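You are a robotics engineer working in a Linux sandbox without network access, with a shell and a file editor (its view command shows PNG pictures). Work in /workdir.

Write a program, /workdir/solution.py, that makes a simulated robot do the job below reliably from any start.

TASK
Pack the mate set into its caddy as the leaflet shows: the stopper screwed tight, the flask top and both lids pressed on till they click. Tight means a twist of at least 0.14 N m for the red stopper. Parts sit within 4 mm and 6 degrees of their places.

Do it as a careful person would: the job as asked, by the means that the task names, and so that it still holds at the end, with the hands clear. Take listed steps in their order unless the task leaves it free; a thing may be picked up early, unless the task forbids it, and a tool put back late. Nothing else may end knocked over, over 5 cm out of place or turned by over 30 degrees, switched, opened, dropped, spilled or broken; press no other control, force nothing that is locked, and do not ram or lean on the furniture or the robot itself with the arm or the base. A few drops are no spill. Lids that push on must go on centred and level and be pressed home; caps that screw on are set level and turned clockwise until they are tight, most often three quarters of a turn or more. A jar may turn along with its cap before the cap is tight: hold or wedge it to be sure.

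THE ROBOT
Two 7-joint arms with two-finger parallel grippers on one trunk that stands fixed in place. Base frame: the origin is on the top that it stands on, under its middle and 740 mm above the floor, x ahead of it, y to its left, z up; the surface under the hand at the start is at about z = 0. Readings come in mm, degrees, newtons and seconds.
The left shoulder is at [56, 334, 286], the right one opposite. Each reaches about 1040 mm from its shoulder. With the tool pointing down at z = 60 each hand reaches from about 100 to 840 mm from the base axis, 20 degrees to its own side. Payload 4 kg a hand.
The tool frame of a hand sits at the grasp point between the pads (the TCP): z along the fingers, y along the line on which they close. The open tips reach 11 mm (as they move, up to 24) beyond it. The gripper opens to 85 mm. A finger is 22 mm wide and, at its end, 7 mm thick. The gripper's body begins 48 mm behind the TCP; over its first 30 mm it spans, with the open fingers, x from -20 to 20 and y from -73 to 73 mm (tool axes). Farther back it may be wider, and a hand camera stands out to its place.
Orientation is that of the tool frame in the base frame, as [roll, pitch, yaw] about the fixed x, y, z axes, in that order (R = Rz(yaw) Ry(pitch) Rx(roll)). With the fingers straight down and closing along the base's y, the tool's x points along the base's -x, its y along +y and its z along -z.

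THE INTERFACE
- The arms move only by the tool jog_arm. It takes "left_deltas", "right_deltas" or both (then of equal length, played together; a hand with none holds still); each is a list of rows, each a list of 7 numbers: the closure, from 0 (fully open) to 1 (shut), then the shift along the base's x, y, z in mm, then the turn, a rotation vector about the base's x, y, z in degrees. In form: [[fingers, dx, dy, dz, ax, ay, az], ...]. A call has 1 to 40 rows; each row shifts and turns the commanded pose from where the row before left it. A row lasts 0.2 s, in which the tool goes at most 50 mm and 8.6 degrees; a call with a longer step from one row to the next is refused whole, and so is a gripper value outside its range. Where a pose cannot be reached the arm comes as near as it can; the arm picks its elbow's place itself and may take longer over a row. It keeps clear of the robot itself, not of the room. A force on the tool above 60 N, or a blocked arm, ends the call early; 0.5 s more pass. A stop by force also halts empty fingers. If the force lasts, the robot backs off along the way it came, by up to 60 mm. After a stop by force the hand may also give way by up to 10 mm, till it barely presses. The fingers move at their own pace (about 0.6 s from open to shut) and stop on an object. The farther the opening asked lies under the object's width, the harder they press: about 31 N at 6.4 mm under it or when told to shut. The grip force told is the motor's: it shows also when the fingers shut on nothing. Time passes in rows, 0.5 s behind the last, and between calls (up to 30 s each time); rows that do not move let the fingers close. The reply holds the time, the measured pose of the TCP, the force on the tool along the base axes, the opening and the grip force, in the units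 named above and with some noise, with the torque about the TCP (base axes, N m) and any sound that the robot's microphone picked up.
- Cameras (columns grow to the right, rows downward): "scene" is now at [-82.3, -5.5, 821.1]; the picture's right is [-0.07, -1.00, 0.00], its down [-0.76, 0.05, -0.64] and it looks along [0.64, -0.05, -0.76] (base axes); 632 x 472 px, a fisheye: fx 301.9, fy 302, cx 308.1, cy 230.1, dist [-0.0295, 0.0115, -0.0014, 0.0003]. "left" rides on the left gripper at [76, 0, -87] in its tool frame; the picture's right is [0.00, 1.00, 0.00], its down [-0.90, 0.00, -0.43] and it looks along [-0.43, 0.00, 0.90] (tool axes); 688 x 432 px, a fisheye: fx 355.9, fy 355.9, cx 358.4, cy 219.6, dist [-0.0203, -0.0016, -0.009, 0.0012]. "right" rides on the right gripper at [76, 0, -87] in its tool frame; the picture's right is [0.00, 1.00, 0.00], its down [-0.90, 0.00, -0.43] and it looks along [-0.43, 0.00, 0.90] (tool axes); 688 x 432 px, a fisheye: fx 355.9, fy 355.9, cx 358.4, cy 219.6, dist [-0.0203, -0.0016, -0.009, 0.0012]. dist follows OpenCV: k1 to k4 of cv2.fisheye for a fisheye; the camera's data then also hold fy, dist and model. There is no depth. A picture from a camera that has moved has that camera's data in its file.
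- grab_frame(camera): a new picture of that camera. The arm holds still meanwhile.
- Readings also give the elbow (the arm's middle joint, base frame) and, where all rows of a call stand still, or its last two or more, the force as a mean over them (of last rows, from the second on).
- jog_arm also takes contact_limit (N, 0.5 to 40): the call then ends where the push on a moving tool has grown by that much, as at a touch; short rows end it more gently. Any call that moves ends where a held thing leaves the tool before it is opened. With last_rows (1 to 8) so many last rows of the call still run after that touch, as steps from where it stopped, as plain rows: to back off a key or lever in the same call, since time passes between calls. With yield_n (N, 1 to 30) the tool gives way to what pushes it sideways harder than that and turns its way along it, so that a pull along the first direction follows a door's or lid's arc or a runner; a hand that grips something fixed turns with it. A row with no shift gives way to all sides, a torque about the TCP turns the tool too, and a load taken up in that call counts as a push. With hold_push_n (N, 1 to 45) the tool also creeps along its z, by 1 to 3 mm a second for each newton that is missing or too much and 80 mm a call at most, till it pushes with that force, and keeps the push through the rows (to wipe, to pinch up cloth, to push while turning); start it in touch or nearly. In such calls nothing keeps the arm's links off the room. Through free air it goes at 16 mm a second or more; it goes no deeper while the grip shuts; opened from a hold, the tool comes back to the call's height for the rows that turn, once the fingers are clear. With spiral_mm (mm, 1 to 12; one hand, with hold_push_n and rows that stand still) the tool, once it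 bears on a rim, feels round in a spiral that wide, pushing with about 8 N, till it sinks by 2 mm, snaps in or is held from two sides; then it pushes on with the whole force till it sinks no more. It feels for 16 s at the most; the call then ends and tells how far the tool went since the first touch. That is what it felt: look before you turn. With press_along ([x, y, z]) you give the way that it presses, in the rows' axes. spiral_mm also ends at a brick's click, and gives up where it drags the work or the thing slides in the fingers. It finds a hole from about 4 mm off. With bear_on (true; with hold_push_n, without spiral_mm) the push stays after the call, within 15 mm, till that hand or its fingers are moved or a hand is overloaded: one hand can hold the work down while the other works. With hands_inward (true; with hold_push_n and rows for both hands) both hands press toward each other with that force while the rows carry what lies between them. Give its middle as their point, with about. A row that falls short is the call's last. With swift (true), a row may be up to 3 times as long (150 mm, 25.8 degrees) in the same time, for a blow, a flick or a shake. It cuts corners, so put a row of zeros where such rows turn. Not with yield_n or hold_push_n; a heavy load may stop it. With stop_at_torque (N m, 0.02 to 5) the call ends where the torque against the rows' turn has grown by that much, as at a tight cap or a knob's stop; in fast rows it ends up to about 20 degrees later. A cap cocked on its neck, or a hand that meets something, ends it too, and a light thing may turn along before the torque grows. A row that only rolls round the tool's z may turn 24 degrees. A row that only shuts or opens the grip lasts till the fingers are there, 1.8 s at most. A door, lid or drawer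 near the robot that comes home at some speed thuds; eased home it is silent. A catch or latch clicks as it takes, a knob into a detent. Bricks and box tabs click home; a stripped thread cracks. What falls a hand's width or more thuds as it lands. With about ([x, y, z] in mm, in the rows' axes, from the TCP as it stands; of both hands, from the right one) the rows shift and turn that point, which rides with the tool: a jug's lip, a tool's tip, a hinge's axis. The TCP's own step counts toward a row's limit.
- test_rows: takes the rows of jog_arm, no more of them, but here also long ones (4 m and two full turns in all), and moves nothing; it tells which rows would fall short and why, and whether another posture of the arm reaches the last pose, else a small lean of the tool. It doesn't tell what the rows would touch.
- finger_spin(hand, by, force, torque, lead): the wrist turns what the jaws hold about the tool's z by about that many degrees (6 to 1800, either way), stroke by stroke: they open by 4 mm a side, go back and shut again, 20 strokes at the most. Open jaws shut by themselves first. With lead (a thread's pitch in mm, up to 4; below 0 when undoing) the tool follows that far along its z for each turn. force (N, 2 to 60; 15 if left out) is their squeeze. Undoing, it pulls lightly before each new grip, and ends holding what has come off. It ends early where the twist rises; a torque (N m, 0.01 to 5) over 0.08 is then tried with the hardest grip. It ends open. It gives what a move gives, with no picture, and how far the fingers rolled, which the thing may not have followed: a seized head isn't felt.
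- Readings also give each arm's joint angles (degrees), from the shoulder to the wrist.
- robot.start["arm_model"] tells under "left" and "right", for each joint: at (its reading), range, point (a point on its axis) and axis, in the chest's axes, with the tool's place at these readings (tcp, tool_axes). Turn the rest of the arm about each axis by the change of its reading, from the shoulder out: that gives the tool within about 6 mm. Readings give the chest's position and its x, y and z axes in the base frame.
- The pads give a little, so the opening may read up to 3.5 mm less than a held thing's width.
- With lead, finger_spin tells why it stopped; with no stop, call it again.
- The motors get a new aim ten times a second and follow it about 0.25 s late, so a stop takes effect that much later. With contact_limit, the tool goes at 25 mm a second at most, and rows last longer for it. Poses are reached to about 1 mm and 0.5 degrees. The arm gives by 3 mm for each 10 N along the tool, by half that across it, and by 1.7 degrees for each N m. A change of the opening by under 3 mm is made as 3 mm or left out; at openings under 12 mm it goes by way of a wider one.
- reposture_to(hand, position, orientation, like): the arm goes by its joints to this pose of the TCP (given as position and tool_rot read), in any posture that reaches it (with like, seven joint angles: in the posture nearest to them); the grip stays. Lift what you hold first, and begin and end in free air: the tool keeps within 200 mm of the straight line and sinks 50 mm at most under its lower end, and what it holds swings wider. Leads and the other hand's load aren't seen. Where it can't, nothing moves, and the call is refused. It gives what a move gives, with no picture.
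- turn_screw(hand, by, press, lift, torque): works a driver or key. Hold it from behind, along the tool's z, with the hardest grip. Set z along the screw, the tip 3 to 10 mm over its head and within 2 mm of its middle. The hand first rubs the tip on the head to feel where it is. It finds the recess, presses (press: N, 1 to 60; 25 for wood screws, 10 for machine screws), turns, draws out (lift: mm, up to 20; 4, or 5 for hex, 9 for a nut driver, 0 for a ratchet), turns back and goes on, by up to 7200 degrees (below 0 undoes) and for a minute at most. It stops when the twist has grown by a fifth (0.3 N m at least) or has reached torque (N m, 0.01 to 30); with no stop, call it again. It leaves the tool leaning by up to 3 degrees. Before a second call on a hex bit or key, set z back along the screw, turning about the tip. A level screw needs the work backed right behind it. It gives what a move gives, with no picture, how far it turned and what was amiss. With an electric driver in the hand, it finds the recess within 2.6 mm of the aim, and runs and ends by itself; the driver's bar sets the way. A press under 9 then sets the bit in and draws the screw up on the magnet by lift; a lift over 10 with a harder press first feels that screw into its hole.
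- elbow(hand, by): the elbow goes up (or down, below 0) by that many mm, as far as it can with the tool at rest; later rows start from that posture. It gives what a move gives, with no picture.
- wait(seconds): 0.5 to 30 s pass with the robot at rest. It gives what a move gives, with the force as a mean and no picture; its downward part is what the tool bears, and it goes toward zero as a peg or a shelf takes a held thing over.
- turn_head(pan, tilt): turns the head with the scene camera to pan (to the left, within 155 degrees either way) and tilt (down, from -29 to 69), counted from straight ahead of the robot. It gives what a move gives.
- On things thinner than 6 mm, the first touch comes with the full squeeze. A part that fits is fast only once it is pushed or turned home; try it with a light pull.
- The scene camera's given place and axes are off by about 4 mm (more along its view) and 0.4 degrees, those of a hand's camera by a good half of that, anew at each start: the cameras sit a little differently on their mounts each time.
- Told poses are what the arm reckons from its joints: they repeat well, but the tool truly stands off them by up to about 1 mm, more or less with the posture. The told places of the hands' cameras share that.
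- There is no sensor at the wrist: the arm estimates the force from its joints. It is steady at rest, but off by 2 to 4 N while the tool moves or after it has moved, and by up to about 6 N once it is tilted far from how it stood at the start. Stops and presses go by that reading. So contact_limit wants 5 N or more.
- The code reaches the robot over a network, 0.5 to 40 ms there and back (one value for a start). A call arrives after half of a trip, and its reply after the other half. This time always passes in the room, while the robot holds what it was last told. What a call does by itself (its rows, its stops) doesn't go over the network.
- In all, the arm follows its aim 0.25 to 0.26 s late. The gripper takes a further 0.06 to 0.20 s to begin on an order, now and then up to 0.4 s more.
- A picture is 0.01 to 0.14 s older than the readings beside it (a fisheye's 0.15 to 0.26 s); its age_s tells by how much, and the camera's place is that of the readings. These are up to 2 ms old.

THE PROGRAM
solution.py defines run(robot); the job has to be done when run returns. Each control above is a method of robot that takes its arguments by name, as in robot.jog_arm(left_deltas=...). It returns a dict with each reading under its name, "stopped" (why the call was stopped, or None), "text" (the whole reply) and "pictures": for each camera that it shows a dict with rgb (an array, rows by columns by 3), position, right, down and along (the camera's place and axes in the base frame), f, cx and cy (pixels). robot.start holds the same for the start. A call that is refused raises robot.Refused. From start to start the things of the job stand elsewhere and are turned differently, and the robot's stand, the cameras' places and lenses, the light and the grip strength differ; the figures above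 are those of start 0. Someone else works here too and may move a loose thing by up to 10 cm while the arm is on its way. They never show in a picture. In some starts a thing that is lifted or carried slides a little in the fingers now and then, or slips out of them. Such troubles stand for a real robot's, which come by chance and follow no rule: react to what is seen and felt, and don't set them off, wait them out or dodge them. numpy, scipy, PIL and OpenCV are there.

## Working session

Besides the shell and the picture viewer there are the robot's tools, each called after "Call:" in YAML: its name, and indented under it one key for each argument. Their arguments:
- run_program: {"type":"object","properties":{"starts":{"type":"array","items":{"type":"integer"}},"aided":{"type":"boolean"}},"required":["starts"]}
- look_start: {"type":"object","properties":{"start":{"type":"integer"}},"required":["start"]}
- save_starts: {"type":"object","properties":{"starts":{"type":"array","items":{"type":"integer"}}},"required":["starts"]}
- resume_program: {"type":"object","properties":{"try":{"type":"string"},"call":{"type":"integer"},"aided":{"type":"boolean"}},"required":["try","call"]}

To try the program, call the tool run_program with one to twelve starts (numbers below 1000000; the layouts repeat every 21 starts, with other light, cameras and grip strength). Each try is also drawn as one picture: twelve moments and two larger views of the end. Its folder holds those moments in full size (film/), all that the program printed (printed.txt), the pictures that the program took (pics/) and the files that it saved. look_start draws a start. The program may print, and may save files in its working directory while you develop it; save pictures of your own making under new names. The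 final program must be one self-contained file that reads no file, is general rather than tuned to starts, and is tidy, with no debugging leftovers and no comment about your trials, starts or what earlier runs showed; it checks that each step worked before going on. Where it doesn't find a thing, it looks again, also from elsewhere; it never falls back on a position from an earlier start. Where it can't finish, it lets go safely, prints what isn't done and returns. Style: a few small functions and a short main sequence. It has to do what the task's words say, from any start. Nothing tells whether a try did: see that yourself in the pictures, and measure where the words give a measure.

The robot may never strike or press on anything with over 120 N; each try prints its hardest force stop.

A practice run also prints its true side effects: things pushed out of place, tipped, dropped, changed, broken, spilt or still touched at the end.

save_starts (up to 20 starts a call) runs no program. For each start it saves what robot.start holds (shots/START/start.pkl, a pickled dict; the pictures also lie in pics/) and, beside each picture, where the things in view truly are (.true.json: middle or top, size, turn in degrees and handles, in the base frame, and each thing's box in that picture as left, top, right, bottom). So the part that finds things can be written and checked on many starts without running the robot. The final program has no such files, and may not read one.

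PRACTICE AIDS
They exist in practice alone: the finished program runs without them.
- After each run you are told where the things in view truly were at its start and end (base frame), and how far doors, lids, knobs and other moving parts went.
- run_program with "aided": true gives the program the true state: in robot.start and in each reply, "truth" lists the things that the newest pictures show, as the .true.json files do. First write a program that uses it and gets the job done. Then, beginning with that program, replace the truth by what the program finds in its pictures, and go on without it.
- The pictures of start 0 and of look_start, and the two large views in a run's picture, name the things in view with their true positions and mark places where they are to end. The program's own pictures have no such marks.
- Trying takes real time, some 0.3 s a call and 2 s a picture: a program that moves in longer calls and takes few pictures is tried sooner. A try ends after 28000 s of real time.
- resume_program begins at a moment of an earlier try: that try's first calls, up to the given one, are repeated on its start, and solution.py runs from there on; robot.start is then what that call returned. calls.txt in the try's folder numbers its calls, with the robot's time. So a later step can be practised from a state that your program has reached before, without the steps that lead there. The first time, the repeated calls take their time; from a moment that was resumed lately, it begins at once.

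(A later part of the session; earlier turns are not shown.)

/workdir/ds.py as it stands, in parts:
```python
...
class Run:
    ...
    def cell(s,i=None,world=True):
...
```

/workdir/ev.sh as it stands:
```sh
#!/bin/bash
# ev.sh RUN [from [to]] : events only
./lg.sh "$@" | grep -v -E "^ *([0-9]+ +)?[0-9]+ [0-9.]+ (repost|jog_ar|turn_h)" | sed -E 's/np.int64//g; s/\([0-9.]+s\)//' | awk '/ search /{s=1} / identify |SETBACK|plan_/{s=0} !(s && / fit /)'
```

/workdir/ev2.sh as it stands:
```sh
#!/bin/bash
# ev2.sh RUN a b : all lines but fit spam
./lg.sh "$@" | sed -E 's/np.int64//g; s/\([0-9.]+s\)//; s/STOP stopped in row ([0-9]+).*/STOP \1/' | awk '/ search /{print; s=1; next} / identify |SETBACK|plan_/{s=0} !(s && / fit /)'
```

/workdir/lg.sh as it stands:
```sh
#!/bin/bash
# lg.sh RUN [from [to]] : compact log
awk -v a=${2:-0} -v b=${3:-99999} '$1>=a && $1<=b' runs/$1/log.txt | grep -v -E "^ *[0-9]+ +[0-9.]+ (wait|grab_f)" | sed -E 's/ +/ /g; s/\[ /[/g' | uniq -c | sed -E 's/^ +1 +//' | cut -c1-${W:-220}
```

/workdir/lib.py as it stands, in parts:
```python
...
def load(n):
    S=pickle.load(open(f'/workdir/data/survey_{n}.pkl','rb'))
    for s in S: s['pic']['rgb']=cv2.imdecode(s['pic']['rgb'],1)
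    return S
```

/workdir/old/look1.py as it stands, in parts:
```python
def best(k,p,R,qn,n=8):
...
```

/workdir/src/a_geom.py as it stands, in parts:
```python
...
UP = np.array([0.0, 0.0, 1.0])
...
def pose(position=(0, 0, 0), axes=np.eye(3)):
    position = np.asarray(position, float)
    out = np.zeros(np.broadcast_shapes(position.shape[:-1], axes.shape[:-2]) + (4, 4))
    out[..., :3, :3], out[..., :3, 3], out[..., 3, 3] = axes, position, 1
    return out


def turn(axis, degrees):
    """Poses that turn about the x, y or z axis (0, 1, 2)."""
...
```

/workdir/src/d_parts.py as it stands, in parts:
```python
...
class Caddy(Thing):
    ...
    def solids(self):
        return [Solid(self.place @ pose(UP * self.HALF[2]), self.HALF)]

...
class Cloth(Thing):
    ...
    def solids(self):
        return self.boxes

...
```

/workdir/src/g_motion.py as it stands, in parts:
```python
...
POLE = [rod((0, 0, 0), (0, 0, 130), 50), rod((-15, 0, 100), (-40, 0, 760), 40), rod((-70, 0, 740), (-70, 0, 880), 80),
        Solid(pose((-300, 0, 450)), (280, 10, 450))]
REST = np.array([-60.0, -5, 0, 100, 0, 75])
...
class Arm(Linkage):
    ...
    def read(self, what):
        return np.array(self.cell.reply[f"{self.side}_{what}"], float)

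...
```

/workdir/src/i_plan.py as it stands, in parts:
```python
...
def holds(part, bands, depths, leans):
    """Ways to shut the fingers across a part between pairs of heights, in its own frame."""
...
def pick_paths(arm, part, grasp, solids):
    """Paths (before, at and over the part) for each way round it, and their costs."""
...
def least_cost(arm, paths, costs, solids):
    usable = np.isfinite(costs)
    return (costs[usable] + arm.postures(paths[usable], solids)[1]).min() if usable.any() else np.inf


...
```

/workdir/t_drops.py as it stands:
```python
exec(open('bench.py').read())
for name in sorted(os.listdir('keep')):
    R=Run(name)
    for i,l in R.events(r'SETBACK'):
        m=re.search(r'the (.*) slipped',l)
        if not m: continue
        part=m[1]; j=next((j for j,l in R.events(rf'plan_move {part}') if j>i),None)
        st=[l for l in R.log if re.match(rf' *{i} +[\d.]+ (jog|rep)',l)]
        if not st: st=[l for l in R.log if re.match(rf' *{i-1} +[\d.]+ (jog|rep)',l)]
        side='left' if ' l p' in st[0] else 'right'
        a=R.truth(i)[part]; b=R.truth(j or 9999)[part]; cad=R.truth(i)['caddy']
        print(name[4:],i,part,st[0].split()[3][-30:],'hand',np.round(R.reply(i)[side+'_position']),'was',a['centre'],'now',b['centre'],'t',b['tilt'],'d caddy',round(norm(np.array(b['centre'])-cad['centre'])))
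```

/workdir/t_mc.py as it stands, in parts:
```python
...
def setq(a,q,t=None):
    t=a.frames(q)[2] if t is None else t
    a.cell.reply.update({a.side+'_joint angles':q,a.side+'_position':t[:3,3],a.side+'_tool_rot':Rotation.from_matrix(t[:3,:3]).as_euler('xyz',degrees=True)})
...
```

```bash
cd /workdir; grep -n -E "SETBACK|plan_move" runs/027_start44/log.txt | cut -c1-140 | tail -32; python3 t_drops.py | tail -5
```

```text
91:  72  156.6   plan_move flask left (50, 180) h81 cost 2.3  (0.7s)
104:  82  184.1   plan_move flask left (50, 180) h78 cost 2.3  (0.3s)
139: 107  223.2   plan_move stopper left (0, 0) h40 cost 2.4  (0.6s)
150: 115  238.0   plan_move stopper left (0, 0) h38 cost 2.2  (0.6s)
229: 164  402.6   plan_move flask top left (50, 180) h45 cost 2.1  (2.4s)
245: 177  432.9   plan_move flask top left (50, 180) h45 cost 2.1  (1.6s)
292: 212  488.1   plan_move white tin left (50, 0) h73 cost 4.1  (11.6s)
304: 221  514.8   plan_move white tin left (50, 0) h79 cost 4.7  (12.2s)
344: 251  582.5   plan_move green tin left (12, 180) h72 cost 0.8  (4.1s)
357: 261  606.0   plan_move green tin left (12, 180) h93 cost 1.3  (1.4s)
368: 270  620.9 SETBACK the green tin slipped out of the fingers
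385: 284  644.6   plan_move green tin left (25, 180) h70 cost 1.2  (3.7s)
397: 293  662.8   plan_move green tin left (25, 180) h80 cost 1.4  (2.3s)
432: 318  704.0   plan_move green lid left (37, 180) h40 cost 3.9  (2.6s)
444: 327  721.0   plan_move green lid left (37, 180) h40 cost 3.9  (3.5s)
459: 339  746.8 SETBACK the green lid slipped out of the fingers
513: 385  820.2   plan_move green lid right (25, 180) h43 cost 3.8  (3.2s)
525: 395  846.8 SETBACK the green lid isn't where it was
596: 453  964.6   plan_move green lid right (25, 180) h43 cost 3.7  (3.4s)
609: 464  993.9 SETBACK the green lid isn't where it was
672: 514 1082.5   plan_move green lid left (37, 0) h40 cost 5.6  (7.0s)
688: 525 1112.0 SETBACK the green lid isn't where it was
741: 570 1197.2   plan_move green lid left (0, 0) h40 cost 1.3  (1.4s)
752: 579 1217.5 SETBACK the green lid isn't where it was
start40 506 brush pack>move>pick>slide hand [211.  82. 193.] was [209.0, 79.0, 83.0] now [210.0, 80.0, 83.0] t 5 d caddy 347
start31 120 flask carry>go>travel>hop hand [829. -79. 174.] was [832.0, -65.0, 79.0] now [1007.0, -37.0, 29.0] t 90 d caddy 462
start36 131 flask pack>move>pick>slide hand [ 218. -349.   92.] was [234.0, -354.0, 33.0] now [202.0, -437.0, 29.0] t 90 d caddy 468
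start44 270 green tin pack>move>pick>slide hand [290. 179. 153.] was [287.0, 183.0, 58.0] now [296.0, 180.0, 58.0] t 0 d caddy 234
start44 339 green lid carry>go>travel>hop hand [331. 256. 194.] was [240.0, 271.0, 72.0] now [-276.0, 1198.0, -726.0] t 180 d caddy 1454
```

```bash
cd /workdir; ./ev2.sh 027_start44 328 345 | cut -c1-250; sed -n '116,124p' runs/027_start31/calls.txt | cut -c1-200; python3 - <<'EOF'
import pickle
s,C=pickle.load(open('/workdir/runs/027_start31/calls.pkl','rb'))
print(C[119][2]['text'][:900]); print(C[119][1]); print({k:v for k,v in C[119][2].items() if k in('heard','stopped')})
s,C=pickle.load(open('/workdir/runs/027_start44/calls.pkl','rb'))
print({k:v for k,v in C[338][2].items() if k in('heard','stopped')})
EOF
```

```text
328 727.7 jog_ar move>pick>reach_for>fingers l p[276.6 238.4 93.8] F[-1.5 0.2 0.4] w34.4
329 731.4 repost reach_for>go>travel>hop l p[283.1 239.3 100.5] F[-1.1 -0.2 0.6] w34.4 q[30 37 0 112 6 66 -54]
330 735.0 repost reach_for>go>travel>hop l p[288.9 239.6 108.8] F[-1.1 0.1 0.4] w34.4 q[26 37 0 109 4 70 4]
332 736.1 fit green lid v3 share 0.78 [241.6 270.9 22.1] T1 err[0.6 -0.1 0.1] t0 
333 737.4 jog_ar move>pick>reach_for>slide l p[276.8 248.8 89.1] F[-0.8 -0.3 0.7] w34.1
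334 740.1 jog_ar move>pick>reach_for>slide l p[252.9 263.9 47.8] F[-1. -1.4 0.5] w34.4
335 741.6 jog_ar move>pick>reach_for>fingers l p[252.9 263.8 48. ] F[-0.9 -1.6 0.5] w15.2
336 743.4 jog_ar pack>move>pick>slide l p[252.5 263.5 98.4] F[-2.1 -0.3 0.1] w15.2
338 744.4 measure_grip green lid share 0.84 grip [13.6 0. 39.9] was [13.1 0. 39.9] tilted 2.2 [240.9 270.8 72. ] T3 err[0.9 -0.2 -0. ] t2 
339 746.8 repost carry>go>travel>hop l p[330.8 256.2 194.5] F[-0.5 1.9 -0.1] w0.0 q[30 26 0 105 14 79 21] STOP stopped (left hand): the held thing left the tool; the commanded pose is now the measured one HEARD thud
339 746.8 SETBACK the green lid slipped out of the fingers
340 748.5 jog_ar recover>find_again>fingers l p[330.3 256.3 193.9] F[-1.2 1.1 0.4] w85.2 HEARD thud, thud
341 749.6 jog_ar recover>find_again>fingers r p[225.9 -614.9 372.8] F[0. -1.5 -1.8] w85.2
342 752.6 repost look_at>go>travel>hop l p[336.4 215.7 339.8] F[-0.2 -0.2 0.1] w85.2 q[22 0 -3 101 3 81 64]
345 755.9 repost look_at>go>travel>hop l p[336.1 89.8 321. ] F[-0.7 -1.5 0.6] w85.2 q[50 19 -2 84 13 93 37]
116 296.8 s jog_arm
117 298.5 s jog_arm
118 299.5 s wait
119 299.5 s grab_frame
120 302.5 s reposture_to
121 302.9 s jog_arm
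122 304.6 s jog_arm
123 306.8 s reposture_to
124 307.8 s wait
clock: 302.5
left_position: [225.8, 615.3, 372.7]
left_tool_rot: [-174.8, 8.7, -89.3]
left_wrist_force: [-0.4, -0.7, -1.9]
left_torque: [0.18, -0.02, -0.19]
left_width: 85.1
left_grasp_force: 0.0
left_joint angles: [-56.6, -5.2, 3.1, 100.2, 0.3, 74.9, 149.4]
left_elbow: [34.9, 301.1, 705.1]
right_position: [828.6, -78.8, 173.6]
right_tool_rot: [156.3, -37.4, 104.4]
right_wrist_force: [0.6, 1.0, -1.1]
right_torque: [0.02, -0.14, -0.24]
right_width: 2.3
right_grasp_force: 3.1
right_joint angles: [-1.4, 67.6, -23.2, 34.4, -19.6, 60.6, 99.1]
right_elbow: [448.1, -344.9, 448.0]
chest position: [-0.2, 0.0, 285.9]
chest axes: [[1.0, 0.0, 0.0], [0.0, 1.0, 0.0], [0.0, 0.0, 1.0]]
head pan, tilt: [0.0, 58.0]
heard: thud
stopped (right hand): the held thing left the tool; the commanded pose is now the measured one
{'hand': 'right', 'position': [827.4323987982148, -78.67360530190669, 168.9871651774396], 'like': [-1.511895596735087, 67.9603346107898, -23.900000000000006, 34.54187715115344, -18.777956259920217, 60.32957408128027, 98.90477850262891], 'orientation': [156.57509485302393, -37.38464515177997, 104.19912221685115]}
{'stopped': 'stopped (right hand): the held thing left the tool; the commanded pose is now the measured one', 'heard': 'thud'}
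{'stopped': 'stopped (left hand): the held thing left the tool; the commanded pose is now the measured one', 'heard': 'thud'}
```

```bash
cd /workdir; cat > mkreplay.py <<'EOF'
# mkreplay.py RUN first last closure : solution.py that replays calls with another closure in place of 1
import pickle,sys
s,C=pickle.load(open(f'/workdir/runs/{sys.argv[1]}/calls.pkl','rb')); a,b,cl=int(sys.argv[2]),int(sys.argv[3]),float(sys.argv[4]); L=[]
for n,k,r in C[a-1:b]:
    k={x:([[cl if row[0]==1 else row[0],*row[1:]] for row in v] if x.endswith('deltas') else v) for x,v in k.items()}; L.append((n,k))
open('/workdir/solution.py','w').write(f'''
def run(robot):
    for n,k in {L!r}+[('wait',dict(seconds=3)),('grab_frame',dict(camera='scene'))]:
        r=getattr(robot,n)(**k); print(n,r.get('clock'),[r.get(s+'_'+w) for s in('left','right') for w in('width','grasp_force')],r.get('stopped'),r.get('heard'))
''')
EOF
python3 mkreplay.py 027_start31 116 120 0.396; cut -c1-300 solution.py
```

```text
def run(robot):
    for n,k in [('jog_arm', {'right_deltas': [[0.396, 0.0, 0.0, 0.0, 0.0, 0.0, 0.0], [0.396, 0.0, 0.0, 0.0, 0.0, 0.0, 0.0], [0.396, 0.0, 0.0, 0.0, 0.0, 0.0, 0.0]]}), ('jog_arm', {'right_deltas': [[0.396, 0.0, 0.0, 10.0, 0.0, 0.0, 0.0], [0.396, 0.0, 0.0, 10.0, 0.0, 0.0, 0.0], [0.396, 0.0, 0.0, 10.0, 
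        r=getattr(robot,n)(**k); print(n,r.get('clock'),[r.get(s+'_'+w) for s in('left','right') for w in('width','grasp_force')],r.get('stopped'),r.get('heard'))
```

Call:
resume_program:
  try: "027_start31"
  call: 115
  aided: true

```text
start 31: the program ran to its end; ended at 305 s after 7 calls; force stops 0; side effects: none; picture: runs/028_start31/film.png
truly, at the start (base frame, mm): mate caddy middle [606.0, 193.0, 23.0], turned -91.0 degrees; blue flask middle [922.0, -41.0, 29.0], turned -179.0 degrees; green yerba tin middle [417.0, 259.0, 50.0], turned -171.0 degrees; white sugar tin middle [145.0, 93.0, 51.0], turned 34.0 degrees; small gourd middle [749.0, 98.0, 47.0], turned -176.0 degrees; metal straw middle [265.0, 116.0, 92.0], turned -179.0 degrees; straw brush middle [207.0, 118.0, 83.0], turned -179.0 degrees; red stopper middle [869.0, 152.0, 23.0], turned 99.0 degrees; flask top middle [775.0, 318.0, 31.0], turned -92.0 degrees; green tin lid middle [139.0, 252.0, 22.0], turned 107.0 degrees; white tin lid middle [405.0, 82.0, 14.0], turned 44.0 degrees; mate set leaflet middle [458.0, -105.0, 133.0], turned 169.0 degrees; tin board middle [234.0, 201.0, 19.0], turned -179.0 degrees
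truly, at the end (base frame, mm): mate caddy middle [606.0, 193.0, 23.0], turned -91.0 degrees; blue flask middle [994.0, -56.0, 29.0], turned -176.0 degrees; green yerba tin middle [417.0, 259.0, 50.0], turned -171.0 degrees; white sugar tin middle [145.0, 93.0, 51.0], turned 34.0 degrees; small gourd middle [749.0, 98.0, 47.0], turned -176.0 degrees; metal straw middle [265.0, 116.0, 92.0], turned -179.0 degrees; straw brush middle [207.0, 118.0, 83.0], turned -179.0 degrees; red stopper middle [869.0, 152.0, 23.0], turned 99.0 degrees; flask top middle [775.0, 318.0, 31.0], turned -92.0 degrees; green tin lid middle [139.0, 252.0, 22.0], turned 107.0 degrees; white tin lid middle [405.0, 82.0, 14.0], turned 44.0 degrees; flask board middle [840.0, 180.0, 4.0], turned -180.0 degrees; sky-blue t-shirt middle [1123.0, 34.0, 32.0], its own corners (two of the hem, then the upper outer ends) [[1044.0, 30.0, 1.0], [1116.0, 38.0, 1.0], [1172.0, -64.0, 1.0], [1068.0, 111.0, 1.0]], the middle of its top edge [1207.0, 12.0, 5.0], 20% lying open; mate set leaflet middle [458.0, -105.0, 133.0], turned 169.0 degrees
jog_arm 296.8 [85.1, 0.1, 57.5, 22.3] None None
jog_arm 298.5 [85.1, 0.0, 57.5, 21.9] None None
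wait 299.5 [85.1, 0.0, 57.5, 21.4] None None
grab_frame None [None, None, None, None] None None
reposture_to 301.1 [85.1, 0.1, 51.3, 0.1] stopped (right hand): the held thing left the tool; the commanded pose is now the measured one thud
wait 304.6 [85.1, 0.0, 51.3, 0.1] None None
grab_frame None [None, None, None, None] None None
```

```bash
cd /workdir; cat > t_far2.py <<'EOF'
exec(open('t_mc.py').read().split('if __name__')[0])
R=Run('027_start31'); c=R.cell(140); c.reply=dict(c.reply); p=c.parts['flask']
for a in c.arms: setq(a,np.r_[REST,0])
for x in (1007,1040):
  p.place=pose((x,-37,29))@turn(2,184)@turn(1,90)@pose(-UP*82.5); solids=c.solids(p)+POLE
  stretches = [(a[1], b[1]) for a, b in zip(p.profile, p.profile[1:]) if abs(b[0] - a[0]) < 1 and b[1] - a[1] > 9]; best={}
  for g,h,l in holds(p,stretches,(3,7,11,17),(12,25,37,50,70)):
    for spin in (0,5,10):
      g2=g._replace(tool=turn(2,spin)@g.tool,play=12)
      for arm in c.arms:
        P=pick_paths(arm,p,g2,solids)
        if not np.isfinite(P[1]).any(): continue
        k=(arm.side[0],int(l),int(g.kind[2]),int(g.width)); v=(g.cost,least_cost(arm,*P,solids),P[1].min(),h)
        if k not in best or sum(v[:2])<sum(best[k][:2]): best[k]=v
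  for k in sorted(best):
    if np.isfinite(best[k][1]): print(x,k,np.array(best[k]))
print([ (s.place[:3,3],s.half) for s in c.clutter])
EOF
python3 t_far2.py
```

```text
1007 ('l', 25, 180, 38) [  0.9   3.4   0.  158. ]
1007 ('l', 25, 180, 58) [  0.6   3.4   0.  122.6]
1007 ('l', 37, 0, 38) [  1.7   1.6   0.  162. ]
1007 ('l', 37, 0, 58) [  0.6   3.3   0.  122.6]
1007 ('l', 37, 180, 38) [  1.7   1.6   0.  162. ]
1007 ('l', 37, 180, 58) [  0.6   3.4   0.  122.6]
1007 ('l', 50, 0, 38) [  2.1   2.4   0.  158. ]
1007 ('l', 50, 0, 58) [  0.9   7.6   0.  122.6]
1007 ('l', 50, 180, 38) [  2.1   2.2   0.  158. ]
1007 ('l', 50, 180, 58) [  0.9   6.7   0.  122.6]
1007 ('r', 25, 180, 38) [  0.9   3.9   0.  158. ]
1007 ('r', 37, 0, 38) [  1.7   2.5   0.  162. ]
1007 ('r', 37, 0, 58) [  0.8   5.2   0.1 137. ]
1007 ('r', 37, 180, 38) [  1.7   2.6   0.  162. ]
1007 ('r', 37, 180, 58) [  0.8   5.1   0.  137. ]
1007 ('r', 50, 0, 38) [  1.6   2.7   0.  162. ]
1007 ('r', 50, 180, 38) [  1.6   2.3   0.  162. ]
1040 ('l', 25, 180, 38) [  0.9   3.4   0.  158. ]
1040 ('l', 25, 180, 58) [  1.6   6.    0.3 137. ]
1040 ('l', 37, 0, 38) [  1.9   2.6   0.  158. ]
1040 ('l', 37, 180, 38) [  1.9   2.7   0.  158. ]
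1040 ('l', 50, 0, 38) [  2.1   5.5   0.  158. ]
1040 ('l', 50, 180, 38) [  2.1   4.7   0.  158. ]
1040 ('r', 37, 0, 38) [  1.7   5.    0.  162. ]
1040 ('r', 37, 180, 38) [  1.7   5.1   0.  162. ]
1040 ('r', 50, 0, 38) [  2.1   7.8   0.  158. ]
1040 ('r', 50, 180, 38) [  2.1   7.1   0.  158. ]
[(array([233.6, 114.8,   0. ]), array([52., 14., 38.])), (array([1110.,   19.,    0.]), array([97., 76., 45.])), (array([1092.5,   29.7,    0. ]), array([ 53.6,  79.5, 115. ]))]
```

```bash
cd /workdir; for r in 19 24 30 51; do echo == $r; n=$(grep -n "plan_move brush" runs/027_start$r/log.txt | head -1 | cut -d: -f2 | awk '{print $1}'); ./ev2.sh 027_start$r $n 9999 | grep -E "measure_grip|sits|lower|prop|let_go|identify|line_up>slide" | cut -c1-170; done; echo; ./ev.sh 027_start42 480 760 | grep -v "fit straw" | cut -c1-170 | head -70
```

```text
== 19
486 978.3 sits straw True like 0.49 off [0.4 -0.2 0.2] 
494 990.5 identify brush [210.7 78.3 81.7] T3 err[1.7 -0.7 -1.3] t3 share 0.89 like 0.66 
504 1005.4 measure_grip brush share 0.91 grip [-0.1 0.5 140.2] was [-0.5 0. 140.2] tilted 0.3 [210.2 78.5 131.4] T3 err[1.2 -1.5 -1.6] t3 
507 1011.9 jog_ar put>insert>line_up>slide l p[590. 236.7 221. ] F[1.3 2.1 -1.5] w12.0
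509 1012.9 measure_grip brush share 0.91 grip [-0.1 0.4 140.2] was [-0.1 0.5 140.2] tilted 0.1 [589.2 236. 155.6] T0 err[2.2 0. -1.4] t0 
510 1014.5 jog_ar put>insert>line_up>slide l p[589.1 236.8 194. ] F[0.2 2.2 -0.3] w12.0
512 1015.5 measure_grip brush share 0.88 grip [-0.5 0.4 140.2] was [-0.1 0.5 140.2] tilted 0.3 [588.3 236.1 128.9] T0 err[1.3 0.1 -1.1] t0 
513 1017.1 jog_ar put>insert>line_up>slide l p[589.6 236.6 188.2] F[0.3 2.6 0.6] w12.0
514 1020.2 jog_ar put>insert>lower>feel l p[589.2 236.3 150.9] F[0.7 2.8 0.7] w12.0 STOP 12
515 1021.3 jog_ar move>put>insert>prop l p[586.5 236.4 155.3] F[3. 2.6 -0.6] w12.0
516 1022.7 jog_ar put>insert>prop>feel l p[586. 235.7 151.1] F[1.4 2.7 1.5] w12.0 STOP 3
517 1024.0 jog_ar put>insert>let_go>fingers l p[586. 235.7 151. ] F[1. 2.9 0.8] w23.5
518 1025.9 jog_ar put>insert>let_go>slide l p[585.6 235.8 226.5] F[-0.2 2.5 -2.3] w23.5
520 1026.9 sits brush True like 0.48 off [1.6 -1.3 0.2] 
== 24
495 972.4 sits straw True like 0.50 off [0.3 0.4 0.5] 
504 988.1 identify brush [447.1 137. 83.6] T3 err[-0.9 0. 0.6] t3 share 0.88 like 0.67 
514 1002.6 measure_grip brush share 0.89 grip [0.2 0.4 135. ] was [-0. 0. 134.8] tilted 0.2 [447.6 137.3 132.4] T3 err[-0.4 -0.7 0.4] t3 
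517 1010.9 jog_ar put>insert>line_up>slide r p[542.7 -255.4 216.1] F[-0.9 -1.4 2. ] w12.0
519 1012.0 measure_grip brush share 0.91 grip [1.1 0.4 135.1] was [0.2 0.4 135. ] tilted 0.4 [543.1 -255.3 156.4] T0 err[0.1 0.7 0.4] t0 
520 1013.7 jog_ar put>insert>line_up>slide r p[543. -256.1 189.1] F[0.1 0.5 1.7] w12.0
522 1014.7 measure_grip brush share 0.91 grip [0.7 0.4 135.3] was [0.2 0.4 135. ] tilted 0.3 [542.8 -255.9 129. ] T0 err[-0.2 0.1 0. ] t0 
523 1016.3 jog_ar put>insert>line_up>slide r p[541.9 -256.2 184. ] F[-0.4 0.7 1.9] w12.0
524 1019.4 jog_ar put>insert>lower>feel r p[542.8 -256. 147.2] F[1.5 -0.1 2. ] w12.0 STOP 12
525 1020.5 jog_ar move>put>insert>prop r p[539.6 -257.2 151.5] F[2.4 -0.6 2.5] w12.0
526 1022.0 jog_ar put>insert>prop>feel r p[539.6 -257.3 147.5] F[0.3 -1.4 0.4] w12.0 STOP 3
527 1023.4 jog_ar put>insert>let_go>fingers r p[539.4 -257.2 147.4] F[-0.2 -1. 0.6] w23.6
528 1025.3 jog_ar put>insert>let_go>slide r p[539.7 -257.7 222.6] F[0.6 -0.9 1.5] w23.6
530 1026.3 sits brush False like 0.60 off [-0.7 -0.5 1.1] 
538 1038.3 sits brush False like 0.66 off [-1.3 -0. 0.7] 
538 1038.3 identify brush [539.7 -258.9 87.5] T4 err[-0.3 0.1 0.5] t4 share 0.84 like 0.46 
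548 1055.2 measure_grip brush share 0.88 grip [-23.5 0.5 131.5] was [-25.1 0. 131.4] tilted 0.7 [539.8 -259.1 137.9] T4 err[-0.2 -0.1 0.9] t4 
550 1058.8 jog_ar put>insert>line_up>slide r p[542.4 -251.9 213.7] F[-0.3 -0.7 1.2] w12.0
552 1059.8 measure_grip brush share 0.89 grip [-23.5 0.3 131.3] was [-23.5 0.5 131.5] tilted 0.1 [542.7 -255.9 155.7] T0 err[-0.3 0.1 0.7] t0 
553 1061.5 jog_ar put>insert>line_up>slide r p[543. -251.9 187.3] F[-1.1 0.5 1.8] w12.0
555 1062.6 measure_grip brush share 0.87 grip [-23.7 0.3 131.2] was [-23.5 0.5 131.5] tilted 0.2 [543.1 -255.8 129. ] T0 err[-0.9 0.2 1. ] t0 
556 1064.1 jog_ar put>insert>line_up>slide r p[543.3 -251.8 182. ] F[-1. -0.4 2. ] w12.0
557 1067.2 jog_ar put>insert>lower>feel r p[542.7 -252.2 146.2] F[-0.9 0.2 -0.1] w12.0 STOP 12
558 1068.3 jog_ar move>put>insert>prop r p[542.4 -249.1 150.3] F[0.7 -3.4 1.2] w12.0
559 1069.7 jog_ar put>insert>prop>feel r p[542.3 -248.3 146.4] F[-0.5 -0.5 1.4] w12.0 STOP 3
560 1071.0 jog_ar put>insert>let_go>fingers r p[542.3 -248.3 146.4] F[-0.3 0.9 0.9] w24.4
561 1072.9 jog_ar put>insert>let_go>slide r p[542.1 -233.2 219.8] F[-0.1 -0.6 0.9] w24.4
563 1074.0 sits brush True like 0.51 off [1.6 -0.3 1. ] 
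== 30
447 864.8 sits straw True like 0.50 off [0. -1.2 -0.4] 
454 876.7 identify brush [212.5 98.7 83.6] T3 err[-0.5 0.7 0.6] t3 share 0.87 like 0.64 
464 892.1 measure_grip brush share 0.80 grip [0.7 0.3 133.3] was [0.1 0. 133.4] tilted 0.3 [212.6 98.2 134.3] T3 err[-0.4 0.2 0.3] t3 
467 898.2 jog_ar put>insert>line_up>slide l p[471.6 205.5 214.4] F[-0.7 1.2 -0.9] w12.0
469 899.3 measure_grip brush share 0.80 grip [-0.1 0.3 133.3] was [0.7 0.3 133.3] tilted 0.5 [471.5 205.3 156.4] T0 err[-0.5 0.3 0.4] t0 
470 901.7 jog_ar put>insert>line_up>slide l p[472.8 206.6 188.6] F[-3.4 -0.1 -0.7] w12.0
472 902.8 measure_grip brush share 0.90 grip [0.2 0. 133.2] was [0.7 0.3 133.3] tilted 0.4 [473. 207. 130.3] T0 err[-0. 0. 1.3] t1 
473 904.4 jog_ar put>insert>line_up>slide l p[472.1 205.5 182.9] F[-1.5 -0.6 -1.6] w12.0
474 907.4 jog_ar put>insert>lower>feel l p[471.5 205.5 146.3] F[-0.8 0.4 1.3] w12.0 STOP 12
475 908.5 jog_ar move>put>insert>prop l p[470.8 204.2 150.6] F[1. 1.4 -2.8] w12.0
476 909.9 jog_ar put>insert>prop>feel l p[469.9 203.4 146.2] F[0.1 1.6 -2.8] w12.0 STOP 3
477 911.2 jog_ar put>insert>let_go>fingers l p[469.2 203.2 145.9] F[0.9 0.7 -0.9] w24.1
478 912.9 jog_ar put>insert>let_go>slide l p[469.6 203.5 221.1] F[-1.4 1. -3. ] w24.1
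480 914.0 sits brush False like 0.44 off [-0.4 -0.5 2. ] 
488 926.9 sits brush False like 0.58 off [-1.7 -1.4 1.4] 
488 926.9 identify brush [476.9 206.9 88.7] T3 err[0.9 1.9 1.7] t3 share 0.66 like 0.38 
498 943.2 measure_grip brush share 0.80 grip [-25.4 0.5 132.2] was [-26.1 0. 132.1] tilted 0.3 [475.5 204.9 138.6] T3 err[0.5 -0.1 1.6] t3 
500 946.4 jog_ar put>insert>line_up>slide l p[469.4 207.1 215.4] F[-0.9 -1. -1.4] w12.0
502 947.5 measure_grip brush share 0.87 grip [-25.2 0.5 132.3] was [-25.4 0.5 132.2] tilted 0.1 [472.1 205.4 155.6] T0 err[0.1 -0.6 1.6] t0 
503 949.2 jog_ar put>insert>line_up>slide l p[468.9 207.2 188.7] F[-0.9 0.7 0.8] w12.0
505 950.2 measure_grip brush share 0.90 grip [-25.4 0.4 132.2] was [-25.4 0.5 132.2] tilted 0.1 [471.2 206.1 129.3] T1 err[0.2 0.1 1.3] t1 
506 951.8 jog_ar put>insert>line_up>slide l p[469.5 207.9 183.3] F[-1.6 0.6 -0.7] w12.0
507 954.8 jog_ar put>insert>lower>feel l p[469.5 206.7 148.3] F[-1.6 0.4 -0.5] w12.0 STOP 12
508 955.9 jog_ar move>put>insert>prop l p[467. 208.2 152.4] F[0.6 -1.7 -2.1] w12.0
509 957.2 jog_ar put>insert>prop>feel l p[467.1 208.8 148.4] F[-0.8 0.6 -1.9] w12.0 STOP 3
510 958.5 jog_ar put>insert>let_go>fingers l p[466.9 208.9 148.2] F[-1. 1. -2.1] w24.4
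511 960.3 jog_ar put>insert>let_go>slide l p[452.7 218.1 221.9] F[-1. 0.7 -1. ] w24.4
513 961.3 sits brush True like 0.57 off [-0.7 0.2 0.3] 
== 51
506 974.7 sits straw True like 0.53 off [-0.4 -1.5 0.8] 
514 989.0 identify brush [212.3 98. 83.1] T3 err[-0.7 0. 0.1] t3 share 0.83 like 0.68 
524 1004.0 measure_grip brush share 0.78 grip [0.6 0.5 133.9] was [0.4 0. 133.7] tilted 0.2 [212. 98.3 132.4] T3 err[0. 0.3 0.4] t3 
527 1009.3 jog_ar put>insert>line_up>slide l p[471.9 205.3 213.3] F[0.6 -1.7 2.2] w12.0
529 1010.4 measure_grip brush share 0.79 grip [0.1 0.4 133.9] was [0.6 0.5 133.9] tilted 0.2 [472.2 205.8 154.7] T0 err[-0.8 -0.2 -0.3] t0 
530 1012.1 jog_ar put>insert>line_up>slide l p[473.1 207.1 186.8] F[0.9 -0.4 1.8] w12.0
532 1013.1 measure_grip brush share 0.76 grip [0.3 0.3 133.8] was [0.6 0.5 133.9] tilted 0.2 [473.3 206.8 128.4] T0 err[-0.7 -0.2 -0.6] t0 
533 1014.8 jog_ar put>insert>line_up>slide l p[472. 205.2 182.6] F[1.9 0. 1.7] w12.0
534 1017.8 jog_ar put>insert>lower>feel l p[472.6 205.6 145.4] F[1.2 -1.5 1.5] w12.0 STOP 12
535 1018.9 jog_ar move>put>insert>prop l p[470.5 204.1 149.9] F[4.4 0.2 0.5] w12.0
536 1020.2 jog_ar put>insert>prop>feel l p[469.9 203.7 145.3] F[2.7 -0.8 3. ] w12.0 STOP 3
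537 1021.8 jog_ar put>insert>let_go>fingers l p[469.6 203.6 145.1] F[2.1 -1.2 2.1] w24.4
538 1023.7 jog_ar put>insert>let_go>slide l p[468.7 203.4 220.7] F[1.6 -1.6 -0.4] w24.4
540 1024.7 sits brush False like 0.51 off [-0.4 0.1 1. ] 
548 1036.7 sits brush False like 0.62 off [0.1 0.5 0.7] 
548 1036.7 identify brush [474.7 210.1 87.1] T3 err[-0.3 0.1 0.1] t4 share 0.79 like 0.41 
558 1053.5 measure_grip brush share 0.86 grip [-25.2 0.3 131.8] was [-25.6 0. 131.7] tilted 0.2 [475. 210.6 136.9] T3 err[-0. -0.4 -0.1] t4 
560 1057.0 jog_ar put>insert>line_up>slide l p[471.1 207.8 214.1] F[2.3 -1.3 0.3] w12.0
562 1058.1 measure_grip brush share 0.90 grip [-25.1 0.2 131.7] was [-25.2 0.3 131.8] tilted 0.1 [472.8 206.1 154.9] T0 err[-0.2 0.1 -0.1] t0 
563 1059.7 jog_ar put>insert>line_up>slide l p[471.4 208.4 187. ] F[1.3 -0.2 0.9] w12.0
565 1060.8 measure_grip brush share 0.93 grip [-25.1 0.2 131.7] was [-25.2 0.3 131.8] tilted 0.1 [472.6 206.6 128.4] T1 err[-0.4 -0.4 0.4] t1 
566 1062.4 jog_ar put>insert>line_up>slide l p[471.9 208.5 182.3] F[0.8 0. 0.3] w12.0
567 1065.5 jog_ar put>insert>lower>feel l p[472.8 207.9 146.3] F[0.1 -0.2 -0.1] w12.0 STOP 12
568 1066.6 jog_ar move>put>insert>prop l p[469.7 209.8 150.6] F[1.2 -3.9 -1.1] w12.0
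569 1067.8 jog_ar put>insert>prop>feel l p[469.8 210.5 146.1] F[0.9 -2.3 0.7] w12.0 STOP 3
570 1069.2 jog_ar put>insert>let_go>fingers l p[469.7 210.8 145.7] F[0.5 -1.4 0.2] w24.0
571 1070.9 jog_ar put>insert>let_go>slide l p[458.5 222.3 220.1] F[0.6 -0.6 -2.1] w24.0
573 1071.9 sits brush True like 0.60 off [-0.1 -0.5 0.7] 

481 1008.6 measure_grip straw share 0.83 grip [-1.3 0.7 133.5] was [-0.5 0. 133.4] tilted 0.3 [654.7 377.6 143.2] T1 err[0.7 -0.4 0.2] t0 
486 1015.9 measure_grip straw share 0.67 grip [-1.2 0.4 133.6] was [-1.3 0.7 133.5] tilted 0.2 [500.4 52.3 163.8] T0 err[0.4 -0.7 0.8] t1 
486 1015.9 fit caddy v1 share 0.98 [537.4 62.4 22.5] T0 err[0.4 -1.6 -0.5] t0 
489 1018.7 measure_grip straw share 0.66 grip [-1.1 0.4 133.5] was [-1.3 0.7 133.5] tilted 0.2 [501.1 51.5 137.5] T0 err[1.1 -0.5 0.5] t0 
489 1018.7 fit caddy v2 share 0.97 [537.3 62.9 22.9] T0 err[0.3 -1.1 -0.1] t0 
495 1027.6 fit caddy v1 share 0.93 [537.2 62.8 22.7] T0 err[0.2 -1.2 -0.3] t0 
495 1027.6 sits straw False like 0.49 off [0. -0.8 0.3] 
495 1027.6 SETBACK the straw doesn't seem to sit right
497 1031.8 plan_move straw right (0, 0) h141 cost 0.9 
510 1058.4 fit caddy v2 share 0.88 [535.9 64.3 22.9] T0 err[-1.1 0.3 -0.1] t0 
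510 1058.4 sits straw False like 0.57 off [-0.8 -0.4 1. ] 
510 1058.4 search straw v2 [0.29, 0.27, 0.23, 0.23] [520.8 59. 125.6] T8 err[17.8 3. 29.6] t3 
510 1058.4 SETBACK the straw isn't where it was
519 1076.5 search straw v2 [0.28, 0.27, 0.24, 0.24] [629.1 65.7 38.3] T78 err[126.1 9.7 -57.7] t3 
523 1084.1 search straw v3 [0.26, 0.26, 0.22, 0.22] [601.8 65.2 106.5] T88 err[98.8 9.2 10.5] t3 
553 1143.8 search brush v10 [0.63, 0.41, 0.4, 0.4] [701.4 427.5 75.2] T4 err[5.4 10.5 -7.8] t3 
553 1143.8 search straw v10 [0.29, 0.28, 0.27, 0.27] [587.6 -80.2 97.3] T85 err[84.6 -136.2 1.3] t3 
559 1153.2 search brush v12 [0.63, 0.41, 0.4, 0.4] [701.4 427.5 75.2] T4 err[5.4 10.5 -7.8] t3 
559 1153.2 search straw v12 [0.29, 0.28, 0.28, 0.27] [580.6 64.8 113.8] T70 err[77.6 8.8 17.8] t3 
559 1153.2 plan_move straw left (12, 0) h147 cost 2.3 
568 1173.1 search straw v2 [0.39, 0.29, 0.27, 0.26] [520.9 71.7 121.1] T5 err[17.9 15.7 25.1] t3 
568 1173.1 SETBACK the straw isn't where it was
576 1183.9 search straw v2 [0.33, 0.26, 0.25, 0.24] [519.4 56.9 131.3] T2 err[16.4 0.9 35.3] t3 
585 1198.8 search straw v4 [0.35, 0.27, 0.26, 0.26] [501.2 56.8 126.3] T5 err[-1.8 0.8 30.3] t3 
612 1255.4 search brush v10 [0.63, 0.43, 0.41, 0.41] [697. 418.1 80.2] T2 err[1. 1.1 -2.8] t3 
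612 1255.4 search straw v10 [0.35, 0.31, 0.3, 0.3] [501.2 56.8 126.3] T5 err[-1.8 0.8 30.3] t3 
618 1270.3 search brush v11 [0.63, 0.41, 0.41, 0.41] [697. 418.1 80.2] T2 err[1. 1.1 -2.8] t3 
618 1270.3 search straw v11 [0.36, 0.3, 0.29, 0.27] [505.6 57.4 111.3] T8 err[2.6 1.4 15.3] t3 
618 1270.3 plan_move straw left (110, 0) h15 cost 0.8 DRAW 
627 1306.7 search straw v2 [0.29, 0.26, 0.25, 0.24] [700.3 388.1 91.6] T2 err[197.3 332.1 -4.4] t3 
627 1306.7 SETBACK the straw isn't where it was
636 1322.7 search straw v2 [0.36, 0.23, 0.21, 0.21] [661.7 375.1 90.7] T9 err[158.7 319.1 -5.3] t3 
639 1326.6 search straw v3 [0.28, 0.22, 0.21, 0.21] [670. 379.7 90.2] T4 err[167. 323.7 -5.8] t3 
669 1384.2 search brush v10 [0.68, 0.42, 0.41, 0.4] [695.5 416.2 82.5] T2 err[-0.5 -0.8 -0.5] t3 
669 1384.2 search straw v10 [0.4, 0.34, 0.29, 0.28] [505.1 56.7 124.4] T3 err[2.1 0.7 28.4] t3 
681 1408.7 search brush v13 [0.67, 0.43, 0.42, 0.42] [695.9 417.4 84.2] T3 err[-0.1 0.4 1.2] t3 
681 1408.7 search straw v13 [0.4, 0.29, 0.28, 0.28] [505.1 56.7 124.4] T3 err[2.1 0.7 28.4] t3 
681 1408.7 plan_move straw right (0, 0) h134 cost 0.8 
692 1431.9 fit caddy v2 share 0.91 [535.6 64. 22.8] T0 err[-1.4 0. -0.2] t0 
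692 1431.9 sits straw False like 0.58 off [-1.4 -1. 1. ] 
692 1431.9 search straw v2 [0.36, 0.35, 0.35, 0.33] [470. 69.1 89.9] T8 err[-33. 13.1 -6.1] t3 
692 1431.9 identify straw [500.2 57.4 96.6] T4 err[-2.8 1.4 0.6] t3 share 0.69 like 0.40 
692 1431.9 plan_move straw right (0, 0) h134 cost 0.8 
702 1447.7 measure_grip straw share 0.70 grip [0.1 -0.1 134.4] was [1.2 0. 134.7] tilted 0.3 [500.9 56.2 146.6] T4 err[-2.1 0.2 0.6] t3 
706 1452.4 measure_grip straw share 0.69 grip [-0.4 -0. 134.3] was [0.1 -0.1 134.4] tilted 0.2 [498.3 52.2 164.6] T1 err[-2.7 0.2 0.6] t0 
706 1452.4 fit caddy v1 share 0.97 [535.6 64.1 23.4] T0 err[-1.4 0.1 0.4] t0 
709 1455.1 measure_grip straw share 0.75 grip [0.2 -0.2 134.3] was [0.1 -0.1 134.4] tilted 0.0 [498.9 53.1 138. ] T0 err[-2.1 0.1 1. ] t0 
709 1455.1 fit caddy v2 share 0.97 [535.8 64.3 23.5] T0 err[-1.2 0.3 0.5] t0 
715 1464.0 fit caddy v1 share 0.99 [536.1 64.1 23.5] T0 err[-0.9 0.1 0.5] t0 
715 1464.0 sits straw True like 0.57 off [0.2 -1.1 0.3] 
715 1464.0 plan_move brush left (0, 0) h134 cost 0.5 
724 1481.2 search brush v2 [0.63, 0.35, 0.33, 0.32] [696.6 416. 80.1] T2 err[0.6 -1. -2.9] t3 
724 1481.2 identify brush [696.5 416.8 83.5] T3 err[0.5 -0.2 0.5] t3 share 0.92 like 0.66 
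724 1481.2 plan_move brush left (0, 0) h134 cost 0.5 
728 1487.2 fit brush v3 share 0.87 [696.5 416.9 83.4] T3 err[0.5 -0.1 0.4] t3 
734 1495.4 measure_grip brush share 0.92 grip [1.1 -0.2 134.5] was [0.4 0. 134.2] tilted 0.3 [697.1 416.4 133.1] T3 err[1.1 -0.6 0.1] t3 
739 1502.2 measure_grip brush share 0.88 grip [1.5 -0. 134.6] was [1.1 -0.2 134.5] tilted 0.3 [521. -3.7 156.9] T1 err[-0. -0.7 -0.1] t0 
739 1502.2 fit caddy v1 share 0.97 [537.3 63.3 22.9] T0 err[0.3 -0.7 -0.1] t0 
742 1504.9 measure_grip brush share 0.82 grip [0.6 -0. 134.6] was [1.1 -0.2 134.5] tilted 0.2 [521.3 -3.7 129.1] T1 err[0.3 -0.7 0.1] t1 
742 1504.9 fit caddy v2 share 0.98 [537.2 63.4 22.7] T0 err[0.2 -0.6 -0.3] t0 
750 1516.4 fit caddy v1 share 0.97 [537.1 63.2 22.4] T0 err[0.1 -0.8 -0.6] t0 
750 1516.4 fit brush v1 share 0.84 [522.2 -1.9 87.6] T3 err[0.2 -0.9 0.6] t2 
750 1516.4 fit brush v1 share 0.45 [523.3 -8.3 86. ] T4 err[1.3 -7.3 -1. ] t2 
750 1516.4 fit brush v1 share 0.50 [524.4 -5.4 86.1] T2 err[2.4 -4.4 -0.9] t2 
750 1516.4 fit brush v1 share 0.82 [522.1 -1.5 87.2] T2 err[0.1 -0.5 0.2] t2 
750 1516.4 fit brush v1 share 0.81 [521.7 -1.1 86. ] T3 err[-0.3 -0.1 -1. ] t2 
750 1516.4 fit brush v1 share 0.37 [519.2 -2.9 86.3] T4 err[-2.8 -1.9 -0.7] t2 
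750 1516.4 fit brush v1 share 0.27 [519.7 -6.4 86.4] T5 err[-2.3 -5.4 -0.6] t2 
750 1516.4 sits brush True like 0.48 off [0.9 -0.1 1.2] 
```

```bash
cd /workdir && ls && wc -l src/*.py && cat build.sh
```

```text
__pycache__
bench.py
build.sh
data
devwrap.py
ds.py
ed.py
ev.sh
ev2.sh
fake.py
keep
keep.sh
lg.sh
lib.py
mkreplay.py
mont.py
old
par.sh
pics
runs
shots
sim.py
solution.py
src
start0
t_a.py
t_b.py
t_col.py
t_dbg.py
t_drops.py
t_far.py
t_far2.py
t_fit.py
t_grip0.py
t_grip1.py
t_grip2.py
t_id.py
t_lean.py
t_mc.py
t_mc2.py
t_mkworld.py
t_opt.py
t_plan.py
t_r2.py
t_route.py
t_show.py
t_slide.py
t_straw.py
t_straw2.py
t_straw3.py
t_straw4.py
t_straw5.py
t_surv.py
t_surv2.py
t_tab.py
t_wb.py
truthtab.py
v
  100 src/a_geom.py
   90 src/b_arm.py
  251 src/d_parts.py
  164 src/e_vision.py
  124 src/f_search.py
  249 src/g_motion.py
  281 src/h_cell.py
  159 src/i_plan.py
  348 src/j_steps.py
 1766 total
#!/bin/bash
# build.sh [final]: solution.py from src (with the logging wrapper unless final)
cd /workdir; cat src/*.py > solution.py; [ "$1" = final ] || cat devwrap.py >> solution.py; python3 -m py_compile solution.py && wc -l solution.py
```

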